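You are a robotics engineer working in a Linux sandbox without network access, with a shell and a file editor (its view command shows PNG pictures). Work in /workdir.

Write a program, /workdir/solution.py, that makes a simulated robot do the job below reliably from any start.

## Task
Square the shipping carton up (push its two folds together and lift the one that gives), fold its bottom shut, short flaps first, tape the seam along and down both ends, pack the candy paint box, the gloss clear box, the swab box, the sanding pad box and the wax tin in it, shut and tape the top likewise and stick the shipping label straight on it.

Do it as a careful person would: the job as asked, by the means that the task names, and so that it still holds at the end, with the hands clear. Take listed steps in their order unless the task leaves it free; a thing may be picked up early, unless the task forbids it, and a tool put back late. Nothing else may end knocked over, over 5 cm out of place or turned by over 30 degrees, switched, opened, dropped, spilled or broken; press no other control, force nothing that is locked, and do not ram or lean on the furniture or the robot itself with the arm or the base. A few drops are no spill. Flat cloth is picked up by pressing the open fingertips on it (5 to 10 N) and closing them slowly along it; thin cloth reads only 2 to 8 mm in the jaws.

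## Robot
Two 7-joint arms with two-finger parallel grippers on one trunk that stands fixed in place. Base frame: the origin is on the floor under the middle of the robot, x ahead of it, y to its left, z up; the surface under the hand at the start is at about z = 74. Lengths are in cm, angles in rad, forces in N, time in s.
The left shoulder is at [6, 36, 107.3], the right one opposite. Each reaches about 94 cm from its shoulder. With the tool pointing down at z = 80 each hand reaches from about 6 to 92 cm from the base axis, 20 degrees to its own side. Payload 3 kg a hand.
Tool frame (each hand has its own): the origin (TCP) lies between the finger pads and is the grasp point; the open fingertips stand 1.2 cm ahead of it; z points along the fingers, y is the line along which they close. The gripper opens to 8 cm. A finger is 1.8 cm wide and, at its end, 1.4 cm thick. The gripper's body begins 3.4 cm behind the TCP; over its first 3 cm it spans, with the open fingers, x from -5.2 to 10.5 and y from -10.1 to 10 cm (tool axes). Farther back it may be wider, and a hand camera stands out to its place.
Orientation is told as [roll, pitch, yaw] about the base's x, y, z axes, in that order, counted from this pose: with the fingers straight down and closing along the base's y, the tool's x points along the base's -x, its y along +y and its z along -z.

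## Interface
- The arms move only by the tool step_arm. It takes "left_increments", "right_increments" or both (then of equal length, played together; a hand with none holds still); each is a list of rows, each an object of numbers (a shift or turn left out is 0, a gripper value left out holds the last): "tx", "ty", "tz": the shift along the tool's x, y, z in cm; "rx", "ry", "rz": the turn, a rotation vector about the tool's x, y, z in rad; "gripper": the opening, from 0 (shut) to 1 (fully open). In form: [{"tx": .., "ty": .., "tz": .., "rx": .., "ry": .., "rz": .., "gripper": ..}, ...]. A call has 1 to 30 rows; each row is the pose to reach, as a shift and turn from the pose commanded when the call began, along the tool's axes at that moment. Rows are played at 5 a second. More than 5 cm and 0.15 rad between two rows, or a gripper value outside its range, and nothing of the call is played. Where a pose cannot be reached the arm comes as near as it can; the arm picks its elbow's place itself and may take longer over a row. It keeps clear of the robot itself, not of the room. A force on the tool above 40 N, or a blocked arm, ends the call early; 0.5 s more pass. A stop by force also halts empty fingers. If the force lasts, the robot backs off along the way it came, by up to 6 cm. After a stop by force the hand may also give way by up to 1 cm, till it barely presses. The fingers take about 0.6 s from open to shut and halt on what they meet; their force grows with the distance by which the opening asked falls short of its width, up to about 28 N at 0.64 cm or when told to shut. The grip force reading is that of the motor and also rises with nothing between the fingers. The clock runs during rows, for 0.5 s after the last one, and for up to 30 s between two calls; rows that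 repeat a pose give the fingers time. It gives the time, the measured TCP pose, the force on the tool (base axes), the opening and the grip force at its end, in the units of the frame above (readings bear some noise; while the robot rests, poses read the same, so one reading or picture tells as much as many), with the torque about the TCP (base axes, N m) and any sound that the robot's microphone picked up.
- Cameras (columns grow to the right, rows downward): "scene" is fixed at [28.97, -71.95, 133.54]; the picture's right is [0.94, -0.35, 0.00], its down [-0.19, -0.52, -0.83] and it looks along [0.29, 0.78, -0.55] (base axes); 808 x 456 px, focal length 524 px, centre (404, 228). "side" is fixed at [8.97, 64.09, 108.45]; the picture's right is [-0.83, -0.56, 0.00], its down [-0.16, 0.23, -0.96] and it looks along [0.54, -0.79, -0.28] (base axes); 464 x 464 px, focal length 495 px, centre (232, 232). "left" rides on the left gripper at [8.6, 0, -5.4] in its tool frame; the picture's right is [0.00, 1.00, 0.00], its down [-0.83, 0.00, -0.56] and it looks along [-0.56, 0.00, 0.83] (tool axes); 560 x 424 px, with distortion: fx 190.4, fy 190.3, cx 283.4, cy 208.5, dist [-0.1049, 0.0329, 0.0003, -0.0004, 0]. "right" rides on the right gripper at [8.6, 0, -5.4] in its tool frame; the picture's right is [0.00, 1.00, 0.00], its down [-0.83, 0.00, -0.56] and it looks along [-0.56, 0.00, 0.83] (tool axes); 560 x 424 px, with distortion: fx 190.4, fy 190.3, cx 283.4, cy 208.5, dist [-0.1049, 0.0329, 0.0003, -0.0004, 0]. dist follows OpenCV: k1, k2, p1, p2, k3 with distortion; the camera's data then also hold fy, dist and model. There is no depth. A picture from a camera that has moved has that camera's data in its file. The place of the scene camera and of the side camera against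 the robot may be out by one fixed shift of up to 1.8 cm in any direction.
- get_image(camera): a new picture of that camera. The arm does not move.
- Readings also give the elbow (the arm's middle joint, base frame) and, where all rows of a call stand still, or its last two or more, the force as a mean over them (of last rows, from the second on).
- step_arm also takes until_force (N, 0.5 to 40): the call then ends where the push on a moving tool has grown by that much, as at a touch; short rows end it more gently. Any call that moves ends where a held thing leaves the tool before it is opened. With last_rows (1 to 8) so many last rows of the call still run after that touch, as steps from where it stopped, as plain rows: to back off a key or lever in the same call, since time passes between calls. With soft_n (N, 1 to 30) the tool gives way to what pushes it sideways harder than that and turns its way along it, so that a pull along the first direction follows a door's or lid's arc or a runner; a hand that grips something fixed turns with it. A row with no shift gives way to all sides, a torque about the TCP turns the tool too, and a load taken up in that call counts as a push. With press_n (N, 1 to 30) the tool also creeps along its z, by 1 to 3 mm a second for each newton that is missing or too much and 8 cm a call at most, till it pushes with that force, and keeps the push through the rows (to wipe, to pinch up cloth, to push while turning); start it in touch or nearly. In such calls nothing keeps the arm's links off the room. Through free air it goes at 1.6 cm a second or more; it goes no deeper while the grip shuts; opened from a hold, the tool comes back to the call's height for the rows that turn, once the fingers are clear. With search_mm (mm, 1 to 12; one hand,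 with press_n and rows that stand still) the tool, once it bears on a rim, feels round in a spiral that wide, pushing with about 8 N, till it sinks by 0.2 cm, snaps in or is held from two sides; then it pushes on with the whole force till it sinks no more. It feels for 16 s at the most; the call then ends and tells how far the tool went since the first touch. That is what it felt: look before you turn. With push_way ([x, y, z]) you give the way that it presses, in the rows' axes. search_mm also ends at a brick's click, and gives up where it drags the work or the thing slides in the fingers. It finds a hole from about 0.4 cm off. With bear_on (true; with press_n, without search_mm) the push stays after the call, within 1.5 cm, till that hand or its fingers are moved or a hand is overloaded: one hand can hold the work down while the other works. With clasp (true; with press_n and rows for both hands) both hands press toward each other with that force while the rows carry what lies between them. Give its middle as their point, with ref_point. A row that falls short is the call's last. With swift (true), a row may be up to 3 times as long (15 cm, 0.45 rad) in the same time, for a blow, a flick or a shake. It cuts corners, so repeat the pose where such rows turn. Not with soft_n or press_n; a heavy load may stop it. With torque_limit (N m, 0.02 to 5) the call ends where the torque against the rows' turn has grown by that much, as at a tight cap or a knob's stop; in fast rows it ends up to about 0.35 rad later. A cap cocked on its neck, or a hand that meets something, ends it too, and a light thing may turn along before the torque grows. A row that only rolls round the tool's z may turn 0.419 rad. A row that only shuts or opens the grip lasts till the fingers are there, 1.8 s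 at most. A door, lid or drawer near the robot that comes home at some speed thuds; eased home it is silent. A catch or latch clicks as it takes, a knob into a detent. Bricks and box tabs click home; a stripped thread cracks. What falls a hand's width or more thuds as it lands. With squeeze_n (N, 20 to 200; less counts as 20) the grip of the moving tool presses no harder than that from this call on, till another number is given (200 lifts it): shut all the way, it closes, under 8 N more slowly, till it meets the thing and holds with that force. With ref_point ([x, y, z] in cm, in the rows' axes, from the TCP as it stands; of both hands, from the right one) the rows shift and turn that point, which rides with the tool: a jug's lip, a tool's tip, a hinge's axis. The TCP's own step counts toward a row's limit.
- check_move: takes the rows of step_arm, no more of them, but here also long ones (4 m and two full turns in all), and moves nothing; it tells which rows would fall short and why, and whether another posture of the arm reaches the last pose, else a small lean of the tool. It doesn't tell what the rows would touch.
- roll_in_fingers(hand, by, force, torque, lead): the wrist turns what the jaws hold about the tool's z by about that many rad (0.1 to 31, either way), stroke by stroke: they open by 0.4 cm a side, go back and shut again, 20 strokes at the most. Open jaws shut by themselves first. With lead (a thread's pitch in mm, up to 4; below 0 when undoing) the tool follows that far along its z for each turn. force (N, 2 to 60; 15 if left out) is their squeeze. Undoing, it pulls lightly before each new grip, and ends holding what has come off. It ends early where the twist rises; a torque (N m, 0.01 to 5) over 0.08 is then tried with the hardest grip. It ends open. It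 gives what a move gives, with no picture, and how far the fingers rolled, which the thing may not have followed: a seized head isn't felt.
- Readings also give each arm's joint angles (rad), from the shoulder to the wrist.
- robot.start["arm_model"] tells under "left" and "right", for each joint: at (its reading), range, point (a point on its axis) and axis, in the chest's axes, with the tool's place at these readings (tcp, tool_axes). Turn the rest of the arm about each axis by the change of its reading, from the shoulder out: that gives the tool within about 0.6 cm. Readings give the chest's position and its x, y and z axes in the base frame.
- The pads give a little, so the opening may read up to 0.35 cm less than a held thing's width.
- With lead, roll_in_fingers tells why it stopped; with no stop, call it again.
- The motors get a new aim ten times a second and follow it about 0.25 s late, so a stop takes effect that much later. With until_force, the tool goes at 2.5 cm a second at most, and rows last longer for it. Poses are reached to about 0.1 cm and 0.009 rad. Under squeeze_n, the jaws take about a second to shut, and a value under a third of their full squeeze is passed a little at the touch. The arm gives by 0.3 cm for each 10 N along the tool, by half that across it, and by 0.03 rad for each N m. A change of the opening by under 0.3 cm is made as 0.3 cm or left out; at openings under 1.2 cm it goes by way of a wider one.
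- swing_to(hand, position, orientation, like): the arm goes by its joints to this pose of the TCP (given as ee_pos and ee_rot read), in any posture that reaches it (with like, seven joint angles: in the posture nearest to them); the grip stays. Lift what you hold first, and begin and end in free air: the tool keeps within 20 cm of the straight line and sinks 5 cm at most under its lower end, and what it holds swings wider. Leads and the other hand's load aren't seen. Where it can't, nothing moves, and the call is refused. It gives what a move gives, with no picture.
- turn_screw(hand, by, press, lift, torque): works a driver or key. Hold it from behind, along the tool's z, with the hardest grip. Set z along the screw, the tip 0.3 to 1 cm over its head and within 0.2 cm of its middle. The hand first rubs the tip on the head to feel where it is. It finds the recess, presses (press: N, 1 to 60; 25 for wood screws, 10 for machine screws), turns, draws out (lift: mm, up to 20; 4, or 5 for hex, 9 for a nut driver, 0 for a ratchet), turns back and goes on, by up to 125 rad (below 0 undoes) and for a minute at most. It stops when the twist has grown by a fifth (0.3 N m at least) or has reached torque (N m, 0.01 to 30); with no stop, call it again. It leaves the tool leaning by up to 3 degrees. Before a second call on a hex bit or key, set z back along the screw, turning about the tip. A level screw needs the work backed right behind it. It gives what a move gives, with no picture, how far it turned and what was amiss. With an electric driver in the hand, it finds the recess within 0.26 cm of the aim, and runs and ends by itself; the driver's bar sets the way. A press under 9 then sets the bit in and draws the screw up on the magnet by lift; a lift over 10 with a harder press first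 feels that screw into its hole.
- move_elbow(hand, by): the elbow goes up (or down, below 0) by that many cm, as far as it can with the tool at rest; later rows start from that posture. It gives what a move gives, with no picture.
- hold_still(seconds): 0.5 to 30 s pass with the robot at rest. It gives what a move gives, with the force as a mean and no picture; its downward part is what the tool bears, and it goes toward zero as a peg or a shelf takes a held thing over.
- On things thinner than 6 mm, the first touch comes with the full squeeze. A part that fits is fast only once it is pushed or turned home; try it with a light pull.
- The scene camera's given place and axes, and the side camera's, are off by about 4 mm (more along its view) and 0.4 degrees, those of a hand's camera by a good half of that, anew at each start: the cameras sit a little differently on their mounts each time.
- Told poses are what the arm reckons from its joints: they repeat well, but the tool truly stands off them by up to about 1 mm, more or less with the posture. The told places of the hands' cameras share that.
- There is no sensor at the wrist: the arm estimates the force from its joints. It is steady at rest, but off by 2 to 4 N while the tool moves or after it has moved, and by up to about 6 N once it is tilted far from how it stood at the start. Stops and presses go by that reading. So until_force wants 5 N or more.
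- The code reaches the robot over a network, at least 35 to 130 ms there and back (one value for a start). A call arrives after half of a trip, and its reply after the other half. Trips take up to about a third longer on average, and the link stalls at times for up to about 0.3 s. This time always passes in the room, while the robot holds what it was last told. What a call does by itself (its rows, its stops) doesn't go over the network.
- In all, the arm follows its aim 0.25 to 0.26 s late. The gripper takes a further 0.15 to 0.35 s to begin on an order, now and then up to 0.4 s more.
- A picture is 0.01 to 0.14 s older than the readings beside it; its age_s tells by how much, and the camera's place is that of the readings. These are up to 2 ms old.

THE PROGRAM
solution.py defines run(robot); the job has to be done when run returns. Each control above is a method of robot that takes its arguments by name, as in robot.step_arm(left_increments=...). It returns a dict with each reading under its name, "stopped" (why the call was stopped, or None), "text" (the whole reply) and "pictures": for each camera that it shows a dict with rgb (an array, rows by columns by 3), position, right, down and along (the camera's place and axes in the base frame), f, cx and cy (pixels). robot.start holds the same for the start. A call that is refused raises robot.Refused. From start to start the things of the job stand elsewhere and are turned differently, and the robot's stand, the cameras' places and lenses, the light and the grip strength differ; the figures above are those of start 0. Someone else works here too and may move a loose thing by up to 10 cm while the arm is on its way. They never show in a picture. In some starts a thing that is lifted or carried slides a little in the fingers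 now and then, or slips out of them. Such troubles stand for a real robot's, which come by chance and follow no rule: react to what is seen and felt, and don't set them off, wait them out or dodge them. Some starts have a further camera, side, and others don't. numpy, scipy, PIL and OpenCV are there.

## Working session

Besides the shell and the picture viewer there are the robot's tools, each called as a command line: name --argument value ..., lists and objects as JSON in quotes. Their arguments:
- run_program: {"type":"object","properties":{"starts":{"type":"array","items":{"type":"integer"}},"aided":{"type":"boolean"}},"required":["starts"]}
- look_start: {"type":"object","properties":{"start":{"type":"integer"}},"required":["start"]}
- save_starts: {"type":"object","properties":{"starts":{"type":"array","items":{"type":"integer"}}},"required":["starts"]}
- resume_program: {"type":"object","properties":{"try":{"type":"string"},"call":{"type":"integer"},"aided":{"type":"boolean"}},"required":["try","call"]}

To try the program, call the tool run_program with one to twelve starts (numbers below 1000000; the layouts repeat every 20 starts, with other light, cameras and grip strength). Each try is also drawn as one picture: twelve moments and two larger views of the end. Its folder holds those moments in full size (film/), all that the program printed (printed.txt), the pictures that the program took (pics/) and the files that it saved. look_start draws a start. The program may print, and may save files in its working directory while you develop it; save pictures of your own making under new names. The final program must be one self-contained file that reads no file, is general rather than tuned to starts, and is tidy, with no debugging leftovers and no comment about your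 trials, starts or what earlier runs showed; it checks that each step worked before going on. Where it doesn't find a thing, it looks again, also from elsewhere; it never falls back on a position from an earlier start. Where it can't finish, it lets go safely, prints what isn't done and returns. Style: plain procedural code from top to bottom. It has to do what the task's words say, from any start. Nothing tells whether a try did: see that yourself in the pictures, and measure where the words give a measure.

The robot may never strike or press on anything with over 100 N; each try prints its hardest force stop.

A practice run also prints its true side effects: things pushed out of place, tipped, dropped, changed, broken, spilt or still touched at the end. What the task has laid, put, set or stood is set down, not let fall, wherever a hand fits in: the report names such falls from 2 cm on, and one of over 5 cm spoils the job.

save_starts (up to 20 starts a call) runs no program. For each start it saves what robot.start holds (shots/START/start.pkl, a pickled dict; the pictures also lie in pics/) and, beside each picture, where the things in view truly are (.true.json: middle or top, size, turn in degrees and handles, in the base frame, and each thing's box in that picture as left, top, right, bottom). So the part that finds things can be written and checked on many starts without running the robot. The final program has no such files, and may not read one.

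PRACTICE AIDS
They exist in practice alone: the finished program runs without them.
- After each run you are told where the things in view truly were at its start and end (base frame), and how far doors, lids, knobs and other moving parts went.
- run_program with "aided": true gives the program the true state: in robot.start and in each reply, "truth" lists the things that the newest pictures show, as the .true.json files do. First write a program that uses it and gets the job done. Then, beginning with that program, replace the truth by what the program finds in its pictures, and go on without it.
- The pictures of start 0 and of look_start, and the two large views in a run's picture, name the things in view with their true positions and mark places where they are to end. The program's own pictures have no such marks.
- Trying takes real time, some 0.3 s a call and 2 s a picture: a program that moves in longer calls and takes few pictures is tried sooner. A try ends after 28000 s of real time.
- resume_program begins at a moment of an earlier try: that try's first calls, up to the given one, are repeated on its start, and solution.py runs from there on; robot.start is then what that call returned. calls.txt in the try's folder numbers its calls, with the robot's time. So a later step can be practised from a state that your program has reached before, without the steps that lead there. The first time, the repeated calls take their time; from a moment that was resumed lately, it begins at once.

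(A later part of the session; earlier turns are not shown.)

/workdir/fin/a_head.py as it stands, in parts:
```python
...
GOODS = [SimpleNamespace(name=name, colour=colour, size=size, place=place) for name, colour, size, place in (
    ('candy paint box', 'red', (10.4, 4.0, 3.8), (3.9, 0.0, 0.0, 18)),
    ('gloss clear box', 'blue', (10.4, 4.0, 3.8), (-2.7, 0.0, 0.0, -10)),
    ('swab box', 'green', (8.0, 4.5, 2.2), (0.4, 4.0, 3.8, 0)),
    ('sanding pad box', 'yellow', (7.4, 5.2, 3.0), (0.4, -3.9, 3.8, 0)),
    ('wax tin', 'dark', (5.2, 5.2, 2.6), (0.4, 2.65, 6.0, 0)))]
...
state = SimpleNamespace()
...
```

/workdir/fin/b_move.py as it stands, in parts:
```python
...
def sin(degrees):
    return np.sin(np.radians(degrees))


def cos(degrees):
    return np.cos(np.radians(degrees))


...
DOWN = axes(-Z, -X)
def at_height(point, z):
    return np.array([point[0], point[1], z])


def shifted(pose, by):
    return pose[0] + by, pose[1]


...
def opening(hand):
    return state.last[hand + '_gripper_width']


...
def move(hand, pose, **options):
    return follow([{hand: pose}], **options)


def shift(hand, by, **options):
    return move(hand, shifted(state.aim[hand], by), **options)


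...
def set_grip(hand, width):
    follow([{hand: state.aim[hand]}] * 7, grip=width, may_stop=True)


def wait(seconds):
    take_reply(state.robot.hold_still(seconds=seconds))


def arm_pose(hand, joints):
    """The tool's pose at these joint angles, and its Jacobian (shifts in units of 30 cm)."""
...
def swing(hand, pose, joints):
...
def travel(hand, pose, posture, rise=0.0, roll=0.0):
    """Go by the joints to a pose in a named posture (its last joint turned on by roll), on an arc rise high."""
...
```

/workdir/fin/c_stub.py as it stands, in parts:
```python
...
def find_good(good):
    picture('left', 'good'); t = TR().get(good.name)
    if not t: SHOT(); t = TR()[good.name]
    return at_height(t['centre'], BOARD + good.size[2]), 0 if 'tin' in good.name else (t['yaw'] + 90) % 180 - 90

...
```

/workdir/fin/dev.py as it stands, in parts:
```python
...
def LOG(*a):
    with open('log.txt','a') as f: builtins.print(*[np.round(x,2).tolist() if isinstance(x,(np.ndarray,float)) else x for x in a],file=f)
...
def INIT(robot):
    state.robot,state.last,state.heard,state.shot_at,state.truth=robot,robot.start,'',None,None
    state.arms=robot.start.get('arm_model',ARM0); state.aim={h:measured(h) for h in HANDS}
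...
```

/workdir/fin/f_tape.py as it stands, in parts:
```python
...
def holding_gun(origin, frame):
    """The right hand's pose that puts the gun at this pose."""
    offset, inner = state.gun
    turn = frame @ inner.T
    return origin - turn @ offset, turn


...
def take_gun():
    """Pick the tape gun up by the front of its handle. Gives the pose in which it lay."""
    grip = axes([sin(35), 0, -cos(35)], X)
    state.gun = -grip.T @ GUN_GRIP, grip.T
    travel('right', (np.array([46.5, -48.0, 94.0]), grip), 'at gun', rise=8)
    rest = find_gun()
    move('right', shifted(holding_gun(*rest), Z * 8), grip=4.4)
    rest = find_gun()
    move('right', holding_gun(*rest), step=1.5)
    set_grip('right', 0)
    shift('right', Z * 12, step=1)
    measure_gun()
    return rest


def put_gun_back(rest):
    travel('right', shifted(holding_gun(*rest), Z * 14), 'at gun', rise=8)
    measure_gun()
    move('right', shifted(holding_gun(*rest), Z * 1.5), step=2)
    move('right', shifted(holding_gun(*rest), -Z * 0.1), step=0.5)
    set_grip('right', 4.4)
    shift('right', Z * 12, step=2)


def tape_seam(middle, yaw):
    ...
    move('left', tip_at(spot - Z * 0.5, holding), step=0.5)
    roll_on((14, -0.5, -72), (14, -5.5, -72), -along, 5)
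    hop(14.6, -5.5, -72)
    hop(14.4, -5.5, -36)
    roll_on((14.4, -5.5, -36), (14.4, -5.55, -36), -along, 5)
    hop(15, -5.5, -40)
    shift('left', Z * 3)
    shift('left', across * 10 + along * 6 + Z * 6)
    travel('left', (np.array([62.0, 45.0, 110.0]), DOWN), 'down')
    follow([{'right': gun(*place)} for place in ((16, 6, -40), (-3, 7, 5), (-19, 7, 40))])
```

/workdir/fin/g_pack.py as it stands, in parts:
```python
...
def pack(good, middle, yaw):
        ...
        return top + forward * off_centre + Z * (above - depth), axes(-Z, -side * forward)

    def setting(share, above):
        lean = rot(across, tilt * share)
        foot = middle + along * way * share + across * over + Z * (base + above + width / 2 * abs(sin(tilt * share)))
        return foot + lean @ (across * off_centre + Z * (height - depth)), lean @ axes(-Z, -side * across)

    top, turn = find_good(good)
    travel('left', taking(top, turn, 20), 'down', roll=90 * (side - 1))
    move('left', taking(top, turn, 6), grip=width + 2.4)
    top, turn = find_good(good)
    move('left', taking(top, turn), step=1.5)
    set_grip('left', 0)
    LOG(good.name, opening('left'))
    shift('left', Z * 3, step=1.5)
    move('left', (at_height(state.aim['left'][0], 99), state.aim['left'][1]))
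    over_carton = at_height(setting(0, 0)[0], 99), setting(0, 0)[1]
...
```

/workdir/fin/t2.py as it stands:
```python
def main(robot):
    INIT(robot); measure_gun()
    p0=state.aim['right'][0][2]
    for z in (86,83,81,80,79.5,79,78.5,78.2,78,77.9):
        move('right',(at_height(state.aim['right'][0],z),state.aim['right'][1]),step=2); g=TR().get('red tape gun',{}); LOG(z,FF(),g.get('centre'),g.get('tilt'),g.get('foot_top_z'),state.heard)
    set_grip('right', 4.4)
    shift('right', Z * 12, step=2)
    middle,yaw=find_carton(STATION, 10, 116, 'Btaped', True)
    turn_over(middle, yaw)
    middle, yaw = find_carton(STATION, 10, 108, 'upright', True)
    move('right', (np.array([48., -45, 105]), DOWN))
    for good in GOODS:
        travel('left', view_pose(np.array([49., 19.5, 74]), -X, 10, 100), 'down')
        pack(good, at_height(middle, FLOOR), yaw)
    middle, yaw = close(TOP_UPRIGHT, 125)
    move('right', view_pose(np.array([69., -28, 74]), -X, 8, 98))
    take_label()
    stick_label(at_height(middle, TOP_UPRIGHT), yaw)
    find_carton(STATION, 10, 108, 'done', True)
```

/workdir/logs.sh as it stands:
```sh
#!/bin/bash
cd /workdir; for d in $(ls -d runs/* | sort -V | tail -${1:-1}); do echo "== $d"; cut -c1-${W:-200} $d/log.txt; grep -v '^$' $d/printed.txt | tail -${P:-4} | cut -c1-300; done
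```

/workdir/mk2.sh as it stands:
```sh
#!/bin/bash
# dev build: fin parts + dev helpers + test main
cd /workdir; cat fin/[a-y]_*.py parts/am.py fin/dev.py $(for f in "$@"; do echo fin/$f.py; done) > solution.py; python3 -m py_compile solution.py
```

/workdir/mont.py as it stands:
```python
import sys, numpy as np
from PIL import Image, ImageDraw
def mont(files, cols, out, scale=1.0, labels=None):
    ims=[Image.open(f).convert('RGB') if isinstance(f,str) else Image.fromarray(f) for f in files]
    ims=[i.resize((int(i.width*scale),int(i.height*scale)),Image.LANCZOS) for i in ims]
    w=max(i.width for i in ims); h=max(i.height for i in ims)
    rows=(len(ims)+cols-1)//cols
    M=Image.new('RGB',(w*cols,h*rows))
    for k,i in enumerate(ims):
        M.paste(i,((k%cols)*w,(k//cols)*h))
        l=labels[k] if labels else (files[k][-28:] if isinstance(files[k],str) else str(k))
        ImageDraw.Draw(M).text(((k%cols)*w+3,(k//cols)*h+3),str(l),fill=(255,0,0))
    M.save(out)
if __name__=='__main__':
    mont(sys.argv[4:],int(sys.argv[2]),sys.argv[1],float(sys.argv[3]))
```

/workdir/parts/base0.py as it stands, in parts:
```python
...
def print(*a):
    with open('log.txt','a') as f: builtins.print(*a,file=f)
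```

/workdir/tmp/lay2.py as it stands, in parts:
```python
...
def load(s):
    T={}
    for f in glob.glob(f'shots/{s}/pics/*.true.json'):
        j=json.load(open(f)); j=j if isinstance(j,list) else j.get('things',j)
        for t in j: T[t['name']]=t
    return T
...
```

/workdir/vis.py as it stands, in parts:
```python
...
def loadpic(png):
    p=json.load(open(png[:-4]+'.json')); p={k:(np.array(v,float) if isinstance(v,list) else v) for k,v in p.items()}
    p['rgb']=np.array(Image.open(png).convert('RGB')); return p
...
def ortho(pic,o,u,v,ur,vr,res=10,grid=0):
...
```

resume_program --try "047_start4" --call 159 --aided true

```text
start 4: the program ran to its end; ended at 290 s after 4 calls; force stops 0; side effects: none; picture: runs/048_start4/film.png
truly, at the start (base frame, cm): shipping carton middle [45.7, -8.4, 74.2], turned -78.0 degrees; candy paint box middle [41.4, 27.1, 76.7], turned -14.0 degrees; shipping carton inside top [41.3, -9.3, 82.8], turned -78.0 degrees; gloss clear box middle [56.9, 23.3, 76.7], turned -14.0 degrees; swab box middle [37.6, 17.8, 75.9], turned -14.0 degrees; sanding pad box middle [48.5, 15.1, 76.3], turned -14.0 degrees; wax tin middle [58.6, 12.6, 76.1], turned -104.0 degrees; shipping label middle [69.7, -26.8, 81.5], turned -96.0 degrees; shipping carton back wall middle [49.1, -25.0, 75.2], turned to 178.0 degrees (shut 90.0, open 0.0); shipping carton back top flap middle [58.3, -23.1, 75.2], turned to 0.0 degrees (shut 90.0, open 0.0); shipping carton right wall middle [49.8, -28.5, 74.5], turned to 2.0 degrees (shut 90.0, open 0.0); shipping carton back bottom flap middle [39.9, -26.9, 75.2], turned to 0.0 degrees (shut 90.0, open 0.0); shipping carton right bottom flap middle [41.0, -30.3,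 74.5], turned to -0.0 degrees (shut 90.0, open 0.0); red tape gun middle [48.9, -44.9, 76.9], turned 6.0 degrees; label feeder middle [72.3, -27.1, 77.7], turned -96.0 degrees; goods board middle [48.8, 19.6, 74.4], turned -104.0 degrees
truly, at the end (base frame, cm): shipping carton middle [42.7, -11.9, 87.6], turned -80.0 degrees; candy paint box middle [41.4, 27.1, 76.7], turned -14.0 degrees; shipping carton inside top [51.2, -10.3, 92.1], turned -80.0 degrees; gloss clear box middle [56.9, 23.3, 76.7], turned -14.0 degrees; swab box middle [37.6, 17.8, 75.9], turned -14.0 degrees; sanding pad box middle [48.5, 15.1, 76.3], turned -14.0 degrees; wax tin middle [58.6, 12.6, 76.1], turned -104.0 degrees; shipping label middle [69.7, -26.8, 81.5], turned -96.0 degrees; red tape gun middle [48.5, -47.3, 76.9], turned 21.0 degrees; shipping carton right top flap middle [53.4, -22.3, 78.7], turned to -0.0 degrees (shut 90.0, open 0.0); shipping carton right wall middle [53.4, -22.3, 87.6], turned to 89.6 degrees (shut 90.0, open 0.0); shipping carton right bottom flap middle [52.6, -18.1, 92.3], turned to 90.0 degrees (shut 90.0, open 0.0); polishing cloth middle [68.8, -67.4, 75.7], its own corners [[69.7, -68.2, 74.1], [74.2, -58.8, 74.1], [71.4, -60.2, 77.4], [61.4, -80.5, 74.1]], 26% lying open; label feeder middle [72.3, -27.1, 77.7], turned -96.0 degrees; shipping carton front top flap middle [42.7, -11.9, 78.3], turned to 0.3 degrees (shut 90.0, open 0.0); shipping carton front bottom flap middle [46.9, -11.1, 92.7], turned to 90.2 degrees (shut 90.0, open 0.0)
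truly, parts that move: shipping carton back wall turns from 90 (shut) to 0 (open) degrees: 178 at the start, 45 to 178 on the way, 90.4 at the end; shipping carton back top flap turns from 90 (shut) to 0 (open) degrees: 0 at the start, 0 to 1.7 on the way, 1.7 at the end; shipping carton right wall turns from 90 (shut) to 0 (open) degrees: 2 at the start, 2 to 135 on the way, 89.6 at the end; shipping carton back bottom flap turns from 90 (shut) to 0 (open) degrees: 0 at the start, 0 to 90.3 on the way, 90.3 at the end; shipping carton right bottom flap turns from 90 (shut) to 0 (open) degrees: -0 at the start, -0 to 143.7 on the way, 90 at the end; shipping carton left wall turns from 90 (shut) to 0 (open) degrees: 2 at the start, 2 to 135 on the way, 89.6 at the end; shipping carton front bottom flap turns from 90 (shut) to 0 (open) degrees: 0 at the start, 0 to 90.3 on the way, 90.2 at the end; shipping carton left bottom flap turns from 90 (shut) to 0 (open) degrees: 0 at the start, 0 to 148.1 on the way, 90 at the end
```

```bash
cd /workdir; W=330 ./logs.sh 1
```

```text
== runs/048_start4
gun 35.51 [5.25, 0.0, 1.25] 1.76 2.19
86 L[0.0, -0.7, 0.5] R[0.4, -1.0, -3.6] [48.7, -44.8, 84.8] 0 [81.9, 87.7] 
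83 L[0.5, -1.7, 0.6] R[-0.7, -0.2, -3.7] [48.7, -44.8, 81.8] 0 [78.9, 84.7] 
!! stopped in row 1 (right hand): the held thing left the tool; the commanded pose is now the measured one []
EXC follow:raise Trouble('a move ended early: ' + (stop or 'out of reac < move:return follow([{hand: pose}], **options) < main:move('right',(at_height(state.aim['right'][0],z),state.aim[' < run:try: main(robot) Trouble('a move ended early: stopped in row 1 (right hand): the held thing left the tool; the commanded pose is now the
left_ee_pos: [62.0, 44.98, 109.98] | left_ee_rot: [0.002, -0.004, -0.002] | left_wrist_force: [-0.3, -0.8, 1.7] | left_joint angles: [-0.178, 0.035, 0.019, 1.95, -0.002, 1.154, -0.161] | right_ee_pos: [44.8, -46.89, 81.01] | right_ee_rot: [-0.002, 0.616, -3.037] | right_wrist_force: [-0.5, 0.8, -0.1] | right_joint angles: [-1.90
```

```bash
cd /workdir; python3 - <<'EOF'
s=open('fin/t2.py').read()
a=s.index("    p0="); b=s.index("    set_grip")
s=s[:a]+"""    wait(5); LOG(opening('right'),state.last['time_s'])
    for z in (86,84,83,82,81,80,79,78.5,78):
        ok=move('right',(at_height(state.aim['right'][0],z),state.aim['right'][1]),step=1,may_stop=True); LOG(z,opening('right'),state.last['time_s'])
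        if not ok: break
"""+s[b:]
open('fin/t2.py','w').write(s)
EOF
./mk2.sh tc t2
```

```text
(no output)
```

resume_program --try "047_start4" --call 159 --aided true

```text
start 4: the program ran to its end; ended at 309 s after 15 calls; force stops 0; side effects: none; picture: runs/049_start4/film.png
truly, at the start (base frame, cm): shipping carton middle [45.7, -8.4, 74.2], turned -78.0 degrees; candy paint box middle [41.4, 27.1, 76.7], turned -14.0 degrees; shipping carton inside top [41.3, -9.3, 82.8], turned -78.0 degrees; gloss clear box middle [56.9, 23.3, 76.7], turned -14.0 degrees; swab box middle [37.6, 17.8, 75.9], turned -14.0 degrees; sanding pad box middle [48.5, 15.1, 76.3], turned -14.0 degrees; wax tin middle [58.6, 12.6, 76.1], turned -104.0 degrees; shipping label middle [69.7, -26.8, 81.5], turned -96.0 degrees; shipping carton back wall middle [49.1, -25.0, 75.2], turned to 178.0 degrees (shut 90.0, open 0.0); shipping carton back top flap middle [58.3, -23.1, 75.2], turned to 0.0 degrees (shut 90.0, open 0.0); shipping carton right wall middle [49.8, -28.5, 74.5], turned to 2.0 degrees (shut 90.0, open 0.0); shipping carton back bottom flap middle [39.9, -26.9, 75.2], turned to 0.0 degrees (shut 90.0, open 0.0); shipping carton right bottom flap middle [41.0, -30.3, 74.5], turned to -0.0 degrees (shut 90.0, open 0.0); red tape gun middle [48.9, -44.9, 76.9], turned 6.0 degrees; label feeder middle [72.3, -27.1, 77.7], turned -96.0 degrees; goods board middle [48.8, 19.6, 74.4], turned -104.0 degrees
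truly, at the end (base frame, cm): shipping carton middle [42.7, -11.9, 87.6], turned -80.0 degrees; candy paint box middle [41.4, 27.1, 76.7], turned -14.0 degrees; gloss clear box middle [56.9, 23.3, 76.7], turned -14.0 degrees; swab box middle [37.6, 17.8, 75.9], turned -14.0 degrees; sanding pad box middle [48.5, 15.1, 76.3], turned -14.0 degrees; wax tin middle [58.6, 12.6, 76.1], turned -104.0 degrees; shipping label middle [69.7, -26.8, 81.5], turned -96.0 degrees; red tape gun middle [48.6, -44.8, 76.9], turned 6.0 degrees; shipping carton right wall middle [53.4, -22.3, 87.6], turned to 89.6 degrees (shut 90.0, open 0.0); shipping carton front bottom flap middle [46.9, -11.1, 92.7], turned to 90.2 degrees (shut 90.0, open 0.0); shipping carton right top flap middle [53.4, -22.3, 78.7], turned to -0.0 degrees (shut 90.0, open 0.0); shipping carton back bottom flap middle [55.5, -9.6, 92.7], turned to 90.3 degrees (shut 90.0, open 0.0); shipping carton left wall middle [49.0, 1.6, 87.6], turned to 89.6 degrees (shut 90.0, open 0.0); shipping carton right bottom flap middle [52.6, -18.1, 92.3], turned to 90.0 degrees (shut 90.0, open 0.0); shipping carton back wall middle [59.8, -8.8, 87.6], turned to 90.4 degrees (shut 90.0, open 0.0); polishing cloth middle [68.8, -67.4, 75.7], its own corners [[69.7, -68.2, 74.1], [74.2, -58.8, 74.1], [71.4, -60.2, 77.4], [61.4, -80.5, 74.1]], 26% lying open
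truly, parts that move: shipping carton back wall turns from 90 (shut) to 0 (open) degrees: 178 at the start, 90.4 to 178 on the way, 90.4 at the end; shipping carton back top flap turns from 90 (shut) to 0 (open) degrees: 0 at the start, 0 to 0 on the way, 0 at the end; shipping carton right wall turns from 90 (shut) to 0 (open) degrees: 2 at the start, 2 to 89.6 on the way, 89.6 at the end; shipping carton back bottom flap turns from 90 (shut) to 0 (open) degrees: 0 at the start, 0 to 90.3 on the way, 90.3 at the end; shipping carton right bottom flap turns from 90 (shut) to 0 (open) degrees: -0 at the start, -0 to 90 on the way, 90 at the end; shipping carton right top flap turns from 90 (shut) to 0 (open) degrees: -0 at the start, -0 to -0 on the way, -0 at the end; shipping carton front bottom flap turns from 90 (shut) to 0 (open) degrees: 90.2 at the start, 90.2 to 90.2 on the way, 90.2 at the end; shipping carton front top flap turns from 90 (shut) to 0 (open) degrees: 0.3 at the start, 0.3 to 0.3 on the way, 0.3 at the end
```

```bash
cd /workdir; W=300 ./logs.sh 1
```

```text
== runs/049_start4
gun 35.51 [5.25, 0.0, 1.25] 1.76 2.19
2.19 292.2
86 2.19 294.2
84 2.19 295.4
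83 2.19 296.4
82 2.19 297.4
81 2.19 298.4
80 2.19 299.4
79 2.19 300.3
78.5 2.19 301.3
78 2.19 302.1
EXC _answer:raise Refused(got["refused"]) < call:return self._answer() < swing:take_reply(state.robot.swing_to(hand=hand, position=pose[0]. < travel:swing(hand, arm_pose(hand, joints)[0], joints) Refused('it found no way there; nothing moved')
left_ee_pos: [42.3, 0.25, 115.92] | left_ee_rot: [0.0, 0.004, -0.857] | left_wrist_force: [-0.1, -0.4, 1.3] | left_joint angles: [0.386, -0.173, 0.365, 2.025, 0.065, 1.285, -0.129] | right_ee_pos: [44.78, -46.99, 90.07] | right_ee_rot: [-0.002, 0.621, -3.04] | right_wrist_force: [0.2, -0.5, -0.7] | 
```

```bash
cd /workdir; ./py - <<'EOF'
import pickle,glob
from vis import *
D=[pickle.load(open(f,'rb')) for f in sorted(glob.glob('runs/047_start4/v*.pkl'))]
g=[t for t in D[11]['truth'] if 'gun' in t['name']][0]; print(g); print({k:v for k,v in D[11]['pic'].items() if k!='rgb'})
H=np.array(g['handles'][0]); a=np.radians(g['yaw']); u=np.array([np.cos(a),np.sin(a),0]); v=np.array([-u[1],u[0],0]); w=np.array([0,0,1.])
sc=loadpic('runs/047_start4/pics/000_scene.png')
ims=[ortho(D[11]['pic'],H+w*1.7,u,-v,(-8,26),(-9,6),22,2),ortho(D[11]['pic'],H+w*2.45,u,-v,(-8,26),(-9,6),22,2),ortho(D[2]['pic'] if 0 else loadpic('runs/047_start4/pics/000_right.png'),H+v*1.1,u,-w,(-8,26),(-7,8),22,2),ortho(sc,H+v*1.1,u,-w,(-8,26),(-7,8),22,2)]
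mont(ims,2,'tmp/m1.png',1,labels=['w1.7','w2.45','side right','side scene'])
EOF
```

```text
{'name': 'red tape gun', 'centre': [48.9, -44.9, 76.9], 'size': [30.7, 12.5, 5.8], 'yaw': 6.0, 'tilt': 0, 'foot_top_z': [74.0, 79.8], 'handles': [[39.8, -47.5, 76.9]]}
{'position': array([ 48.53, -46.66,  95.18]), 'right': array([ 1.014e-01, -9.949e-01,  1.000e-04]), 'down': array([-0.9947, -0.1014, -0.0171]), 'along': array([ 0.017 ,  0.0017, -0.9998]), 'f': 190.4, 'cx': 283.4, 'cy': 208.5, 'fy': 190.3, 'dist': array([-0.1049,  0.0329,  0.0003, -0.0004,  0.    ]), 'model': 'radial', 'age_s': 0.112}
```

View /workdir/tmp/m1.png

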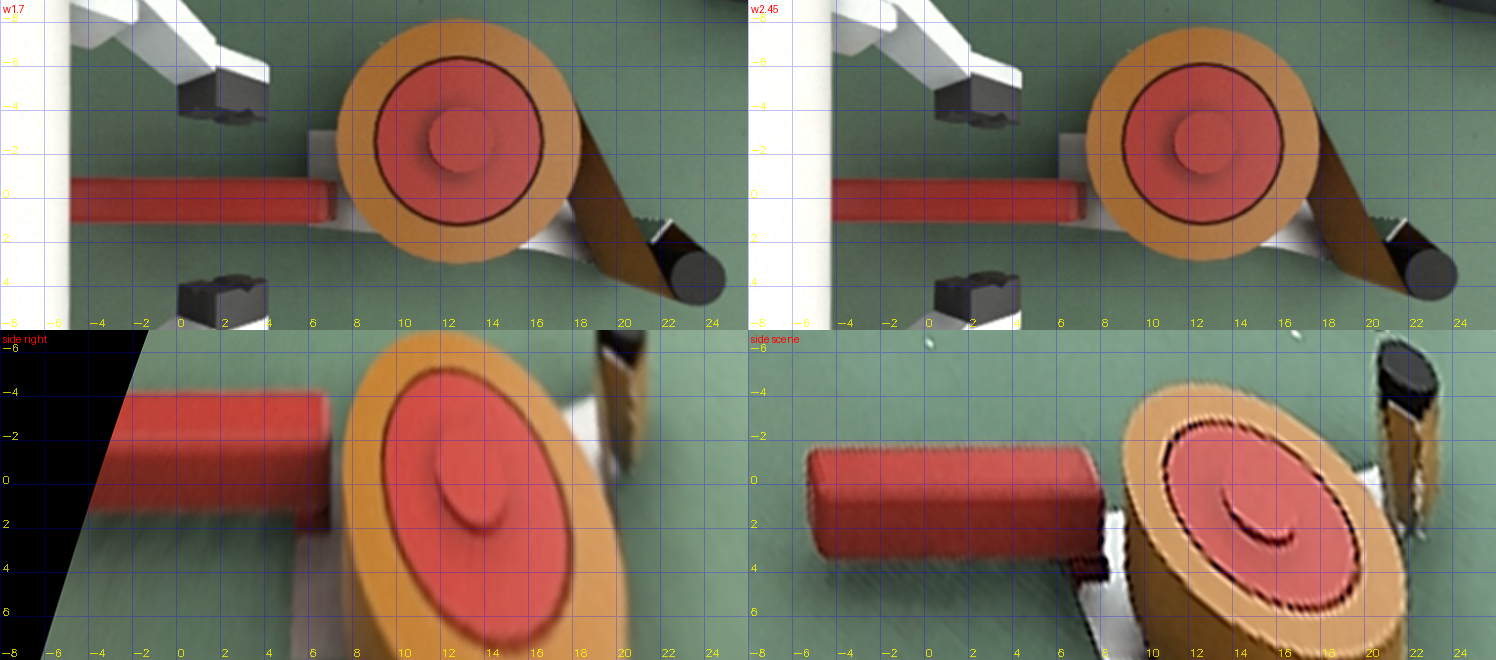

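```bash
cd /workdir; python3 - <<'EOF'
s=open('fin/b_move.py').read()
s=s.replace("""        swing(hand, arm_pose(hand, joints)[0], joints)
    swing(hand, pose, end)
""","""        try:
            swing(hand, arm_pose(hand, joints)[0], joints)
        except state.robot.Refused:
            LOG('!! hop refused', hand, posture)
            continue
    swing(hand, pose, end)


def park(hand, rise=4.0):
    \"\"\"Bring a hand to its own side, fingers down, clear of the work.\"\"\"
    travel(hand, (np.array([48.0, 36.0 if hand == 'left' else -44.0, 106.0]), DOWN), 'down', rise)
""")
open('fin/b_move.py','w').write(s)
s=open('fin/f_tape.py').read()
s=s.replace("""    move('right', shifted(holding_gun(*rest), Z * 1.5), step=2)
    move('right', shifted(holding_gun(*rest), -Z * 0.1), step=0.5)
    set_grip('right', 4.4)
    shift('right', Z * 12, step=2)
""","""    move('right', shifted(holding_gun(*rest), -Z * 0.1), step=0.8, may_stop=True)
    set_grip('right', 4.4)
    shift('right', Z * 12, step=2)
    park('right', 8)
""").replace("travel('left', (np.array([62.0, 45.0, 110.0]), DOWN), 'down')","park('left')").replace("""    travel('right', (np.array([46.5""","""    park('left')
    travel('right', (np.array([46.5""")
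open('fin/f_tape.py','w').write(s)
s=open('fin/t2.py').read()
a=s.index("def main"); b=s.index("    middle,yaw=find_carton")
s="def main(robot):\n    INIT(robot); park('right',8)\n"+s[b:]
open('fin/t2.py','w').write(s)
EOF
./mk2.sh tc t2; tail -5 runs/049_start4/calls.txt
```

```text
169 301.3 s step_arm
170 302.1 s step_arm
171 304.5 s step_arm
172 306.3 s step_arm
173 308.6 s swing_to
```

resume_program --try "049_start4" --call 172 --aided true

```text
start 4: the program ran to its end; ended at 493 s after 129 calls; force stops 1, the hardest at 40 N; side effects: pk carton front top is still touched; picture: runs/050_start4/film.png
truly, at the start (base frame, cm): shipping carton middle [45.7, -8.4, 74.2], turned -78.0 degrees; candy paint box middle [41.4, 27.1, 76.7], turned -14.0 degrees; shipping carton inside top [41.3, -9.3, 82.8], turned -78.0 degrees; gloss clear box middle [56.9, 23.3, 76.7], turned -14.0 degrees; swab box middle [37.6, 17.8, 75.9], turned -14.0 degrees; sanding pad box middle [48.5, 15.1, 76.3], turned -14.0 degrees; wax tin middle [58.6, 12.6, 76.1], turned -104.0 degrees; shipping label middle [69.7, -26.8, 81.5], turned -96.0 degrees; shipping carton back wall middle [49.1, -25.0, 75.2], turned to 178.0 degrees (shut 90.0, open 0.0); shipping carton back top flap middle [58.3, -23.1, 75.2], turned to 0.0 degrees (shut 90.0, open 0.0); shipping carton right wall middle [49.8, -28.5, 74.5], turned to 2.0 degrees (shut 90.0, open 0.0); shipping carton back bottom flap middle [39.9, -26.9, 75.2], turned to 0.0 degrees (shut 90.0, open 0.0); shipping carton right bottom flap middle [41.0, -30.3, 74.5], turned to -0.0 degrees (shut 90.0, open 0.0); red tape gun middle [48.9, -44.9, 76.9], turned 6.0 degrees; label feeder middle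 [72.3, -27.1, 77.7], turned -96.0 degrees; goods board middle [48.8, 19.6, 74.4], turned -104.0 degrees
truly, at the end (base frame, cm): shipping carton middle [59.6, -8.2, 79.2], turned -80.0 degrees; candy paint box middle [50.3, -5.9, 76.6], turned 10.0 degrees; gloss clear box middle [51.5, -12.5, 76.5], turned 9.0 degrees; swab box middle [55.1, -9.0, 79.5], turned 10.0 degrees; sanding pad box middle [47.3, -10.3, 79.9], turned 10.0 degrees; wax tin middle [58.6, 12.6, 76.1], turned -104.0 degrees; shipping label middle [69.7, -26.8, 81.5], turned -96.0 degrees; shipping carton left top flap middle [49.0, 2.3, 88.2], turned to 0.0 degrees (shut 90.0, open 0.0); shipping carton left wall middle [49.0, 2.3, 79.2], turned to 89.6 degrees (shut 90.0, open 0.0); goods board middle [48.8, 19.6, 74.4], turned -104.0 degrees; shipping carton front top flap middle [59.6, -8.2, 88.6], turned to 0.6 degrees (shut 90.0, open 0.0); shipping carton left bottom flap middle [49.7, -2.0, 74.6], turned to 89.9 degrees (shut 90.0, open 0.0); carton leaflet middle [82.0, 5.6, 87.3], turned -78.0 degrees; shipping carton front bottom flap middle [55.4, -8.9, 74.2], turned to 90.2 degrees (shut 90.0, open 0.0); red tape gun middle [48.4, -45.2, 76.9], turned 4.0 degrees; shipping carton back top flap middle [42.6, -11.3, 88.6], turned to 0.7 degrees (shut 90.0, open 0.0)
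truly, parts that move: shipping carton back wall turns from 90 (shut) to 0 (open) degrees: 178 at the start, 90.4 to 178 on the way, 90.4 at the end; shipping carton back top flap turns from 90 (shut) to 0 (open) degrees: 0 at the start, 0 to 1.1 on the way, 0.7 at the end; shipping carton right wall turns from 90 (shut) to 0 (open) degrees: 2 at the start, 2 to 89.6 on the way, 89.6 at the end; shipping carton back bottom flap turns from 90 (shut) to 0 (open) degrees: 0 at the start, 0 to 90.3 on the way, 90.1 at the end; shipping carton right bottom flap turns from 90 (shut) to 0 (open) degrees: -0 at the start, -0 to 90 on the way, 89.9 at the end; shipping carton right top flap turns from 90 (shut) to 0 (open) degrees: -0 at the start, -0 to -0 on the way, -0 at the end; shipping carton front bottom flap turns from 90 (shut) to 0 (open) degrees: 90.2 at the start, 90.2 to 90.2 on the way, 90.2 at the end; shipping carton front top flap turns from 90 (shut) to 0 (open) degrees: 0.3 at the start, 0.3 to 1.1 on the way, 0.6 at the end
```

```bash
cd /workdir; W=300 ./logs.sh 1
```

```text
== runs/050_start4
Btaped th [89.6] c [42.7, -11.9, 87.6] yaw -80.0 tilt 90 L[-0.2, -1.2, 0.6] R[-0.3, 1.0, -0.7] bB=90.3 fB=90.2 lB=90.0 lT=0.0 rB=90.0 [0.39, -0.17, 0.36, 2.02, 0.07, 1.28, -0.13] [0.22, -0.43, 0.09, 2.28, 0.04, 1.29, -0.91]
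reach [0.26, 0.24, -0.08, 2.43, 1.66, 1.5, 1.88] [0.04, 0.59, -0.31, 1.87, 1.08, 2.06, 1.91]
clasp 12.15 5.61
clasp 12.05 8.29
rolled [0.39, 0.09, 0.04, 2.56, 1.88, 1.11, 0.3] [0.1, 0.02, -0.3, 2.65, 1.32, 1.41, 0.29] L[-0.8, 5.3, -0.4] R[-1.5, -7.9, -0.7]
down L[-2.2, 2.5, 4.1] R[-1.1, -5.3, 1.0]
clasp 12.15 5.15
clasp 12.05 6.9
clasp 11.95 9.95
rolled [0.43, 0.0, 0.08, 2.63, 2.11, 1.0, 0.26] [0.11, 0.17, -0.28, 2.41, 1.21, 1.54, 0.34] L[-0.8, 5.9, -1.2] R[0.3, -8.2, 0.4]
down L[-1.1, 4.2, 4.8] R[-1.0, -6.3, 3.3]
upright th [89.6] c [59.7, -8.5, 79.2] yaw -80.0 tilt 90 L[0.8, -2.8, -0.8] R[0.2, -0.6, -0.2] bT=1.1 fT=1.1 lB=89.9 lT=0.0 rT=-0.0 [0.48, -0.13, 0.29, 2.19, 0.04, 1.08, -0.1] [0.22, -0.38, 0.09, 2.44, 0.04, 1.08, -0.92]
candy paint box 3.88
True L[0.4, -1.0, 0.7] R[0.0, 0.9, -0.3] -> [3.47, -0.1, 1.9] 9.0 11 th [89.6] c [59.7, -8.5, 79.2] yaw -80.0 tilt 90 L[0.1, -1.7, 0.4] R[0.2, 0.8, -0.7]
gloss clear box 3.87
True L[0.5, -1.6, 1.8] R[0.5, -0.3, -1.1] -> [-2.43, -0.02, 1.8] 9.0 8 th [89.6] c [59.6, -8.1, 79.2] yaw -80.0 tilt 90 L[-0.2, -1.5, 0.6] R[0.7, 0.2, -0.6]
swab box 4.18
True L[0.9, -0.8, 2.7] R[0.2, 1.0, -0.3] -> [0.39, 4.13, 4.8] 10.0 2 th [89.6] c [59.6, -8.1, 79.2] yaw -80.0 tilt 90 L[1.2, -0.4, 1.8] R[-0.5, 0.2, -1.3]
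sanding pad box 4.97
True L[-0.9, -1.4, 2.1] R[0.3, 0.3, -0.5] -> [0.48, -3.88, 5.3] 10.0 1 th [89.6] c [59.6, -8.1, 79.2] yaw -80.0 tilt 90 L[0.8, -0.8, -0.4] R[-0.3, 0.1, 0.4]
!! stopped in row 4 (left hand): the force on the tool passed its limit at 40 N (the readings are from after the stop); the commanded pose is now the measured one []
EXC follow:raise Trouble('a move ended early: ' + (stop or 'out of reac < move:return follow([{hand: pose}], **options) < pack:move('left', taking(top, turn, 6), grip=width + 2.4) < main:pack(good, at_height(middle, FLOOR), yaw) Trouble('a move ended early: stopped in row 4 (left hand): the force on
left_ee_pos: [58.75, 12.66, 89.3] | left_ee_rot: [-0.007, 0.0, 0.005] | left_wrist_force: [-0.6, 1.4, 2.2] | left_joint angles: [0.244, 0.339, 0.171, 2.122, -0.08, 0.686, 0.473] | right_ee_pos: [48.03, -44.98, 104.88] | right_ee_rot: [0.002, 0.005, 0.0] | right_wrist_force: [-0.5, 0.0, -0.4] | right
```

```bash
cd /workdir; python3 - <<'EOF'
s=open('fin/g_pack.py').read()
s=s.replace("'down', roll=90 * (side - 1))","'down', roll=turn + 90 * (side - 1))")
open('fin/g_pack.py','w').write(s)
s=open('fin/c_stub.py').read()
s=s.replace("0 if 'tin' in good.name","-80 if 'tin' in good.name")
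open('fin/c_stub.py','w').write(s)
s=open('fin/t2.py').read()
a=s.index("    for good in")
s="def main(robot):\n    INIT(robot); middle,yaw=np.array([51.1,-9.8,74]),10\n"+s[a:].replace('in GOODS','in GOODS[4:]')
open('fin/t2.py','w').write(s)
EOF
./mk2.sh tc t2; tail -9 runs/050_start4/calls.txt
```

```text
293 483.3 s step_arm
294 483.4 s get_image
295 485.0 s swing_to
296 486.6 s swing_to
297 488.2 s swing_to
298 489.8 s swing_to
299 489.9 s get_image
300 491.4 s swing_to
301 492.7 s step_arm
```

```bash
cd /workdir; ls; ls fin; wc -l fin/*; cat mk2.sh logs.sh; cat fin/t2.py fin/tc.py fin/t1.py
```

```text
__pycache__
crop.sh
fin
kin.py
last.sh
logs.sh
mk.sh
mk2.sh
mont.py
parts
pics
py
runs
shots
show.sh
solution.py
start0
tmp
vis.py
a_head.py
b_move.py
c_stub.py
d_square.py
dev.py
e_flaps.py
f_tape.py
g_pack.py
h_label.py
t1.py
t2.py
tc.py
   61 fin/a_head.py
  201 fin/b_move.py
   54 fin/c_stub.py
  176 fin/d_square.py
   40 fin/dev.py
   50 fin/e_flaps.py
   94 fin/f_tape.py
   43 fin/g_pack.py
   51 fin/h_label.py
   23 fin/t1.py
   10 fin/t2.py
   12 fin/tc.py
  815 total
#!/bin/bash
# dev build: fin parts + dev helpers + test main
cd /workdir; cat fin/[a-y]_*.py parts/am.py fin/dev.py $(for f in "$@"; do echo fin/$f.py; done) > solution.py; python3 -m py_compile solution.py
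#!/bin/bash
cd /workdir; for d in $(ls -d runs/* | sort -V | tail -${1:-1}); do echo "== $d"; cut -c1-${W:-200} $d/log.txt; grep -v '^$' $d/printed.txt | tail -${P:-4} | cut -c1-300; done
def main(robot):
    INIT(robot); middle,yaw=np.array([51.1,-9.8,74]),10
    for good in GOODS[4:]:
        travel('left', view_pose(np.array([49., 19.5, 74]), -X, 10, 100), 'down')
        pack(good, at_height(middle, FLOOR), yaw)
    middle, yaw = close(TOP_UPRIGHT, 125)
    move('right', view_pose(np.array([69., -28, 74]), -X, 8, 98))
    take_label()
    stick_label(at_height(middle, TOP_UPRIGHT), yaw)
    find_carton(STATION, 10, 108, 'done', True)
def close(top, far):
    tag = 'B' if top > 90 else 'T'
    middle, yaw = find_carton(STATION, 10, top + 23, tag + 'open', True)
    fold_short_flaps(at_height(middle, top), yaw, far)
    middle, yaw = find_carton(STATION, 10, top + 23, tag + 'short')
    fold_long_flaps(at_height(middle, top), yaw)
    middle, yaw = find_carton(STATION, 10, top + 23, tag + 'long', True)
    rest = take_gun()
    tape_seam(at_height(middle, top), yaw)
    put_gun_back(rest)
    return find_carton(STATION, 10, top + 23, tag + 'taped', True)

def main(robot):
    INIT(robot)
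    follow([{'right': view_pose(FLAT_SPOT, -X, 9, 108), 'left': (np.array([52., 30, 105]), DOWN)}])
    middle, yaw = find_flat(); LOG('flat', middle, yaw)
    slide_flat(middle, yaw)
    follow([{'right': view_pose(FLAT_SPOT, -X, 9, 108), 'left': (np.array([48., 22, 105]), axes(-Z, Y))}])
    middle, yaw = find_flat(); LOG('flat', middle, yaw)
    corner = prise_open(middle)
    overfold(corner, 50, 4.5)
    middle, yaw = find_carton(corner + Y * 12, 0, 112, 'lying', True)
    stand_up(middle, yaw)
    middle, yaw = close(TOP_INVERTED, 149)
    turn_over(middle, yaw)
    middle, yaw = find_carton(STATION, 10, 108, 'upright', True)
    move('right', (np.array([48., -45, 105]), DOWN))
    for good in GOODS:
        travel('left', view_pose(np.array([49., 19.5, 74]), -X, 10, 100), 'down')
        pack(good, at_height(middle, FLOOR), yaw)
    middle, yaw = close(TOP_UPRIGHT, 125)
    move('right', view_pose(np.array([69., -28, 74]), -X, 8, 98))
    take_label()
    stick_label(at_height(middle, TOP_UPRIGHT), yaw)
    find_carton(STATION, 10, 108, 'done', True)
```

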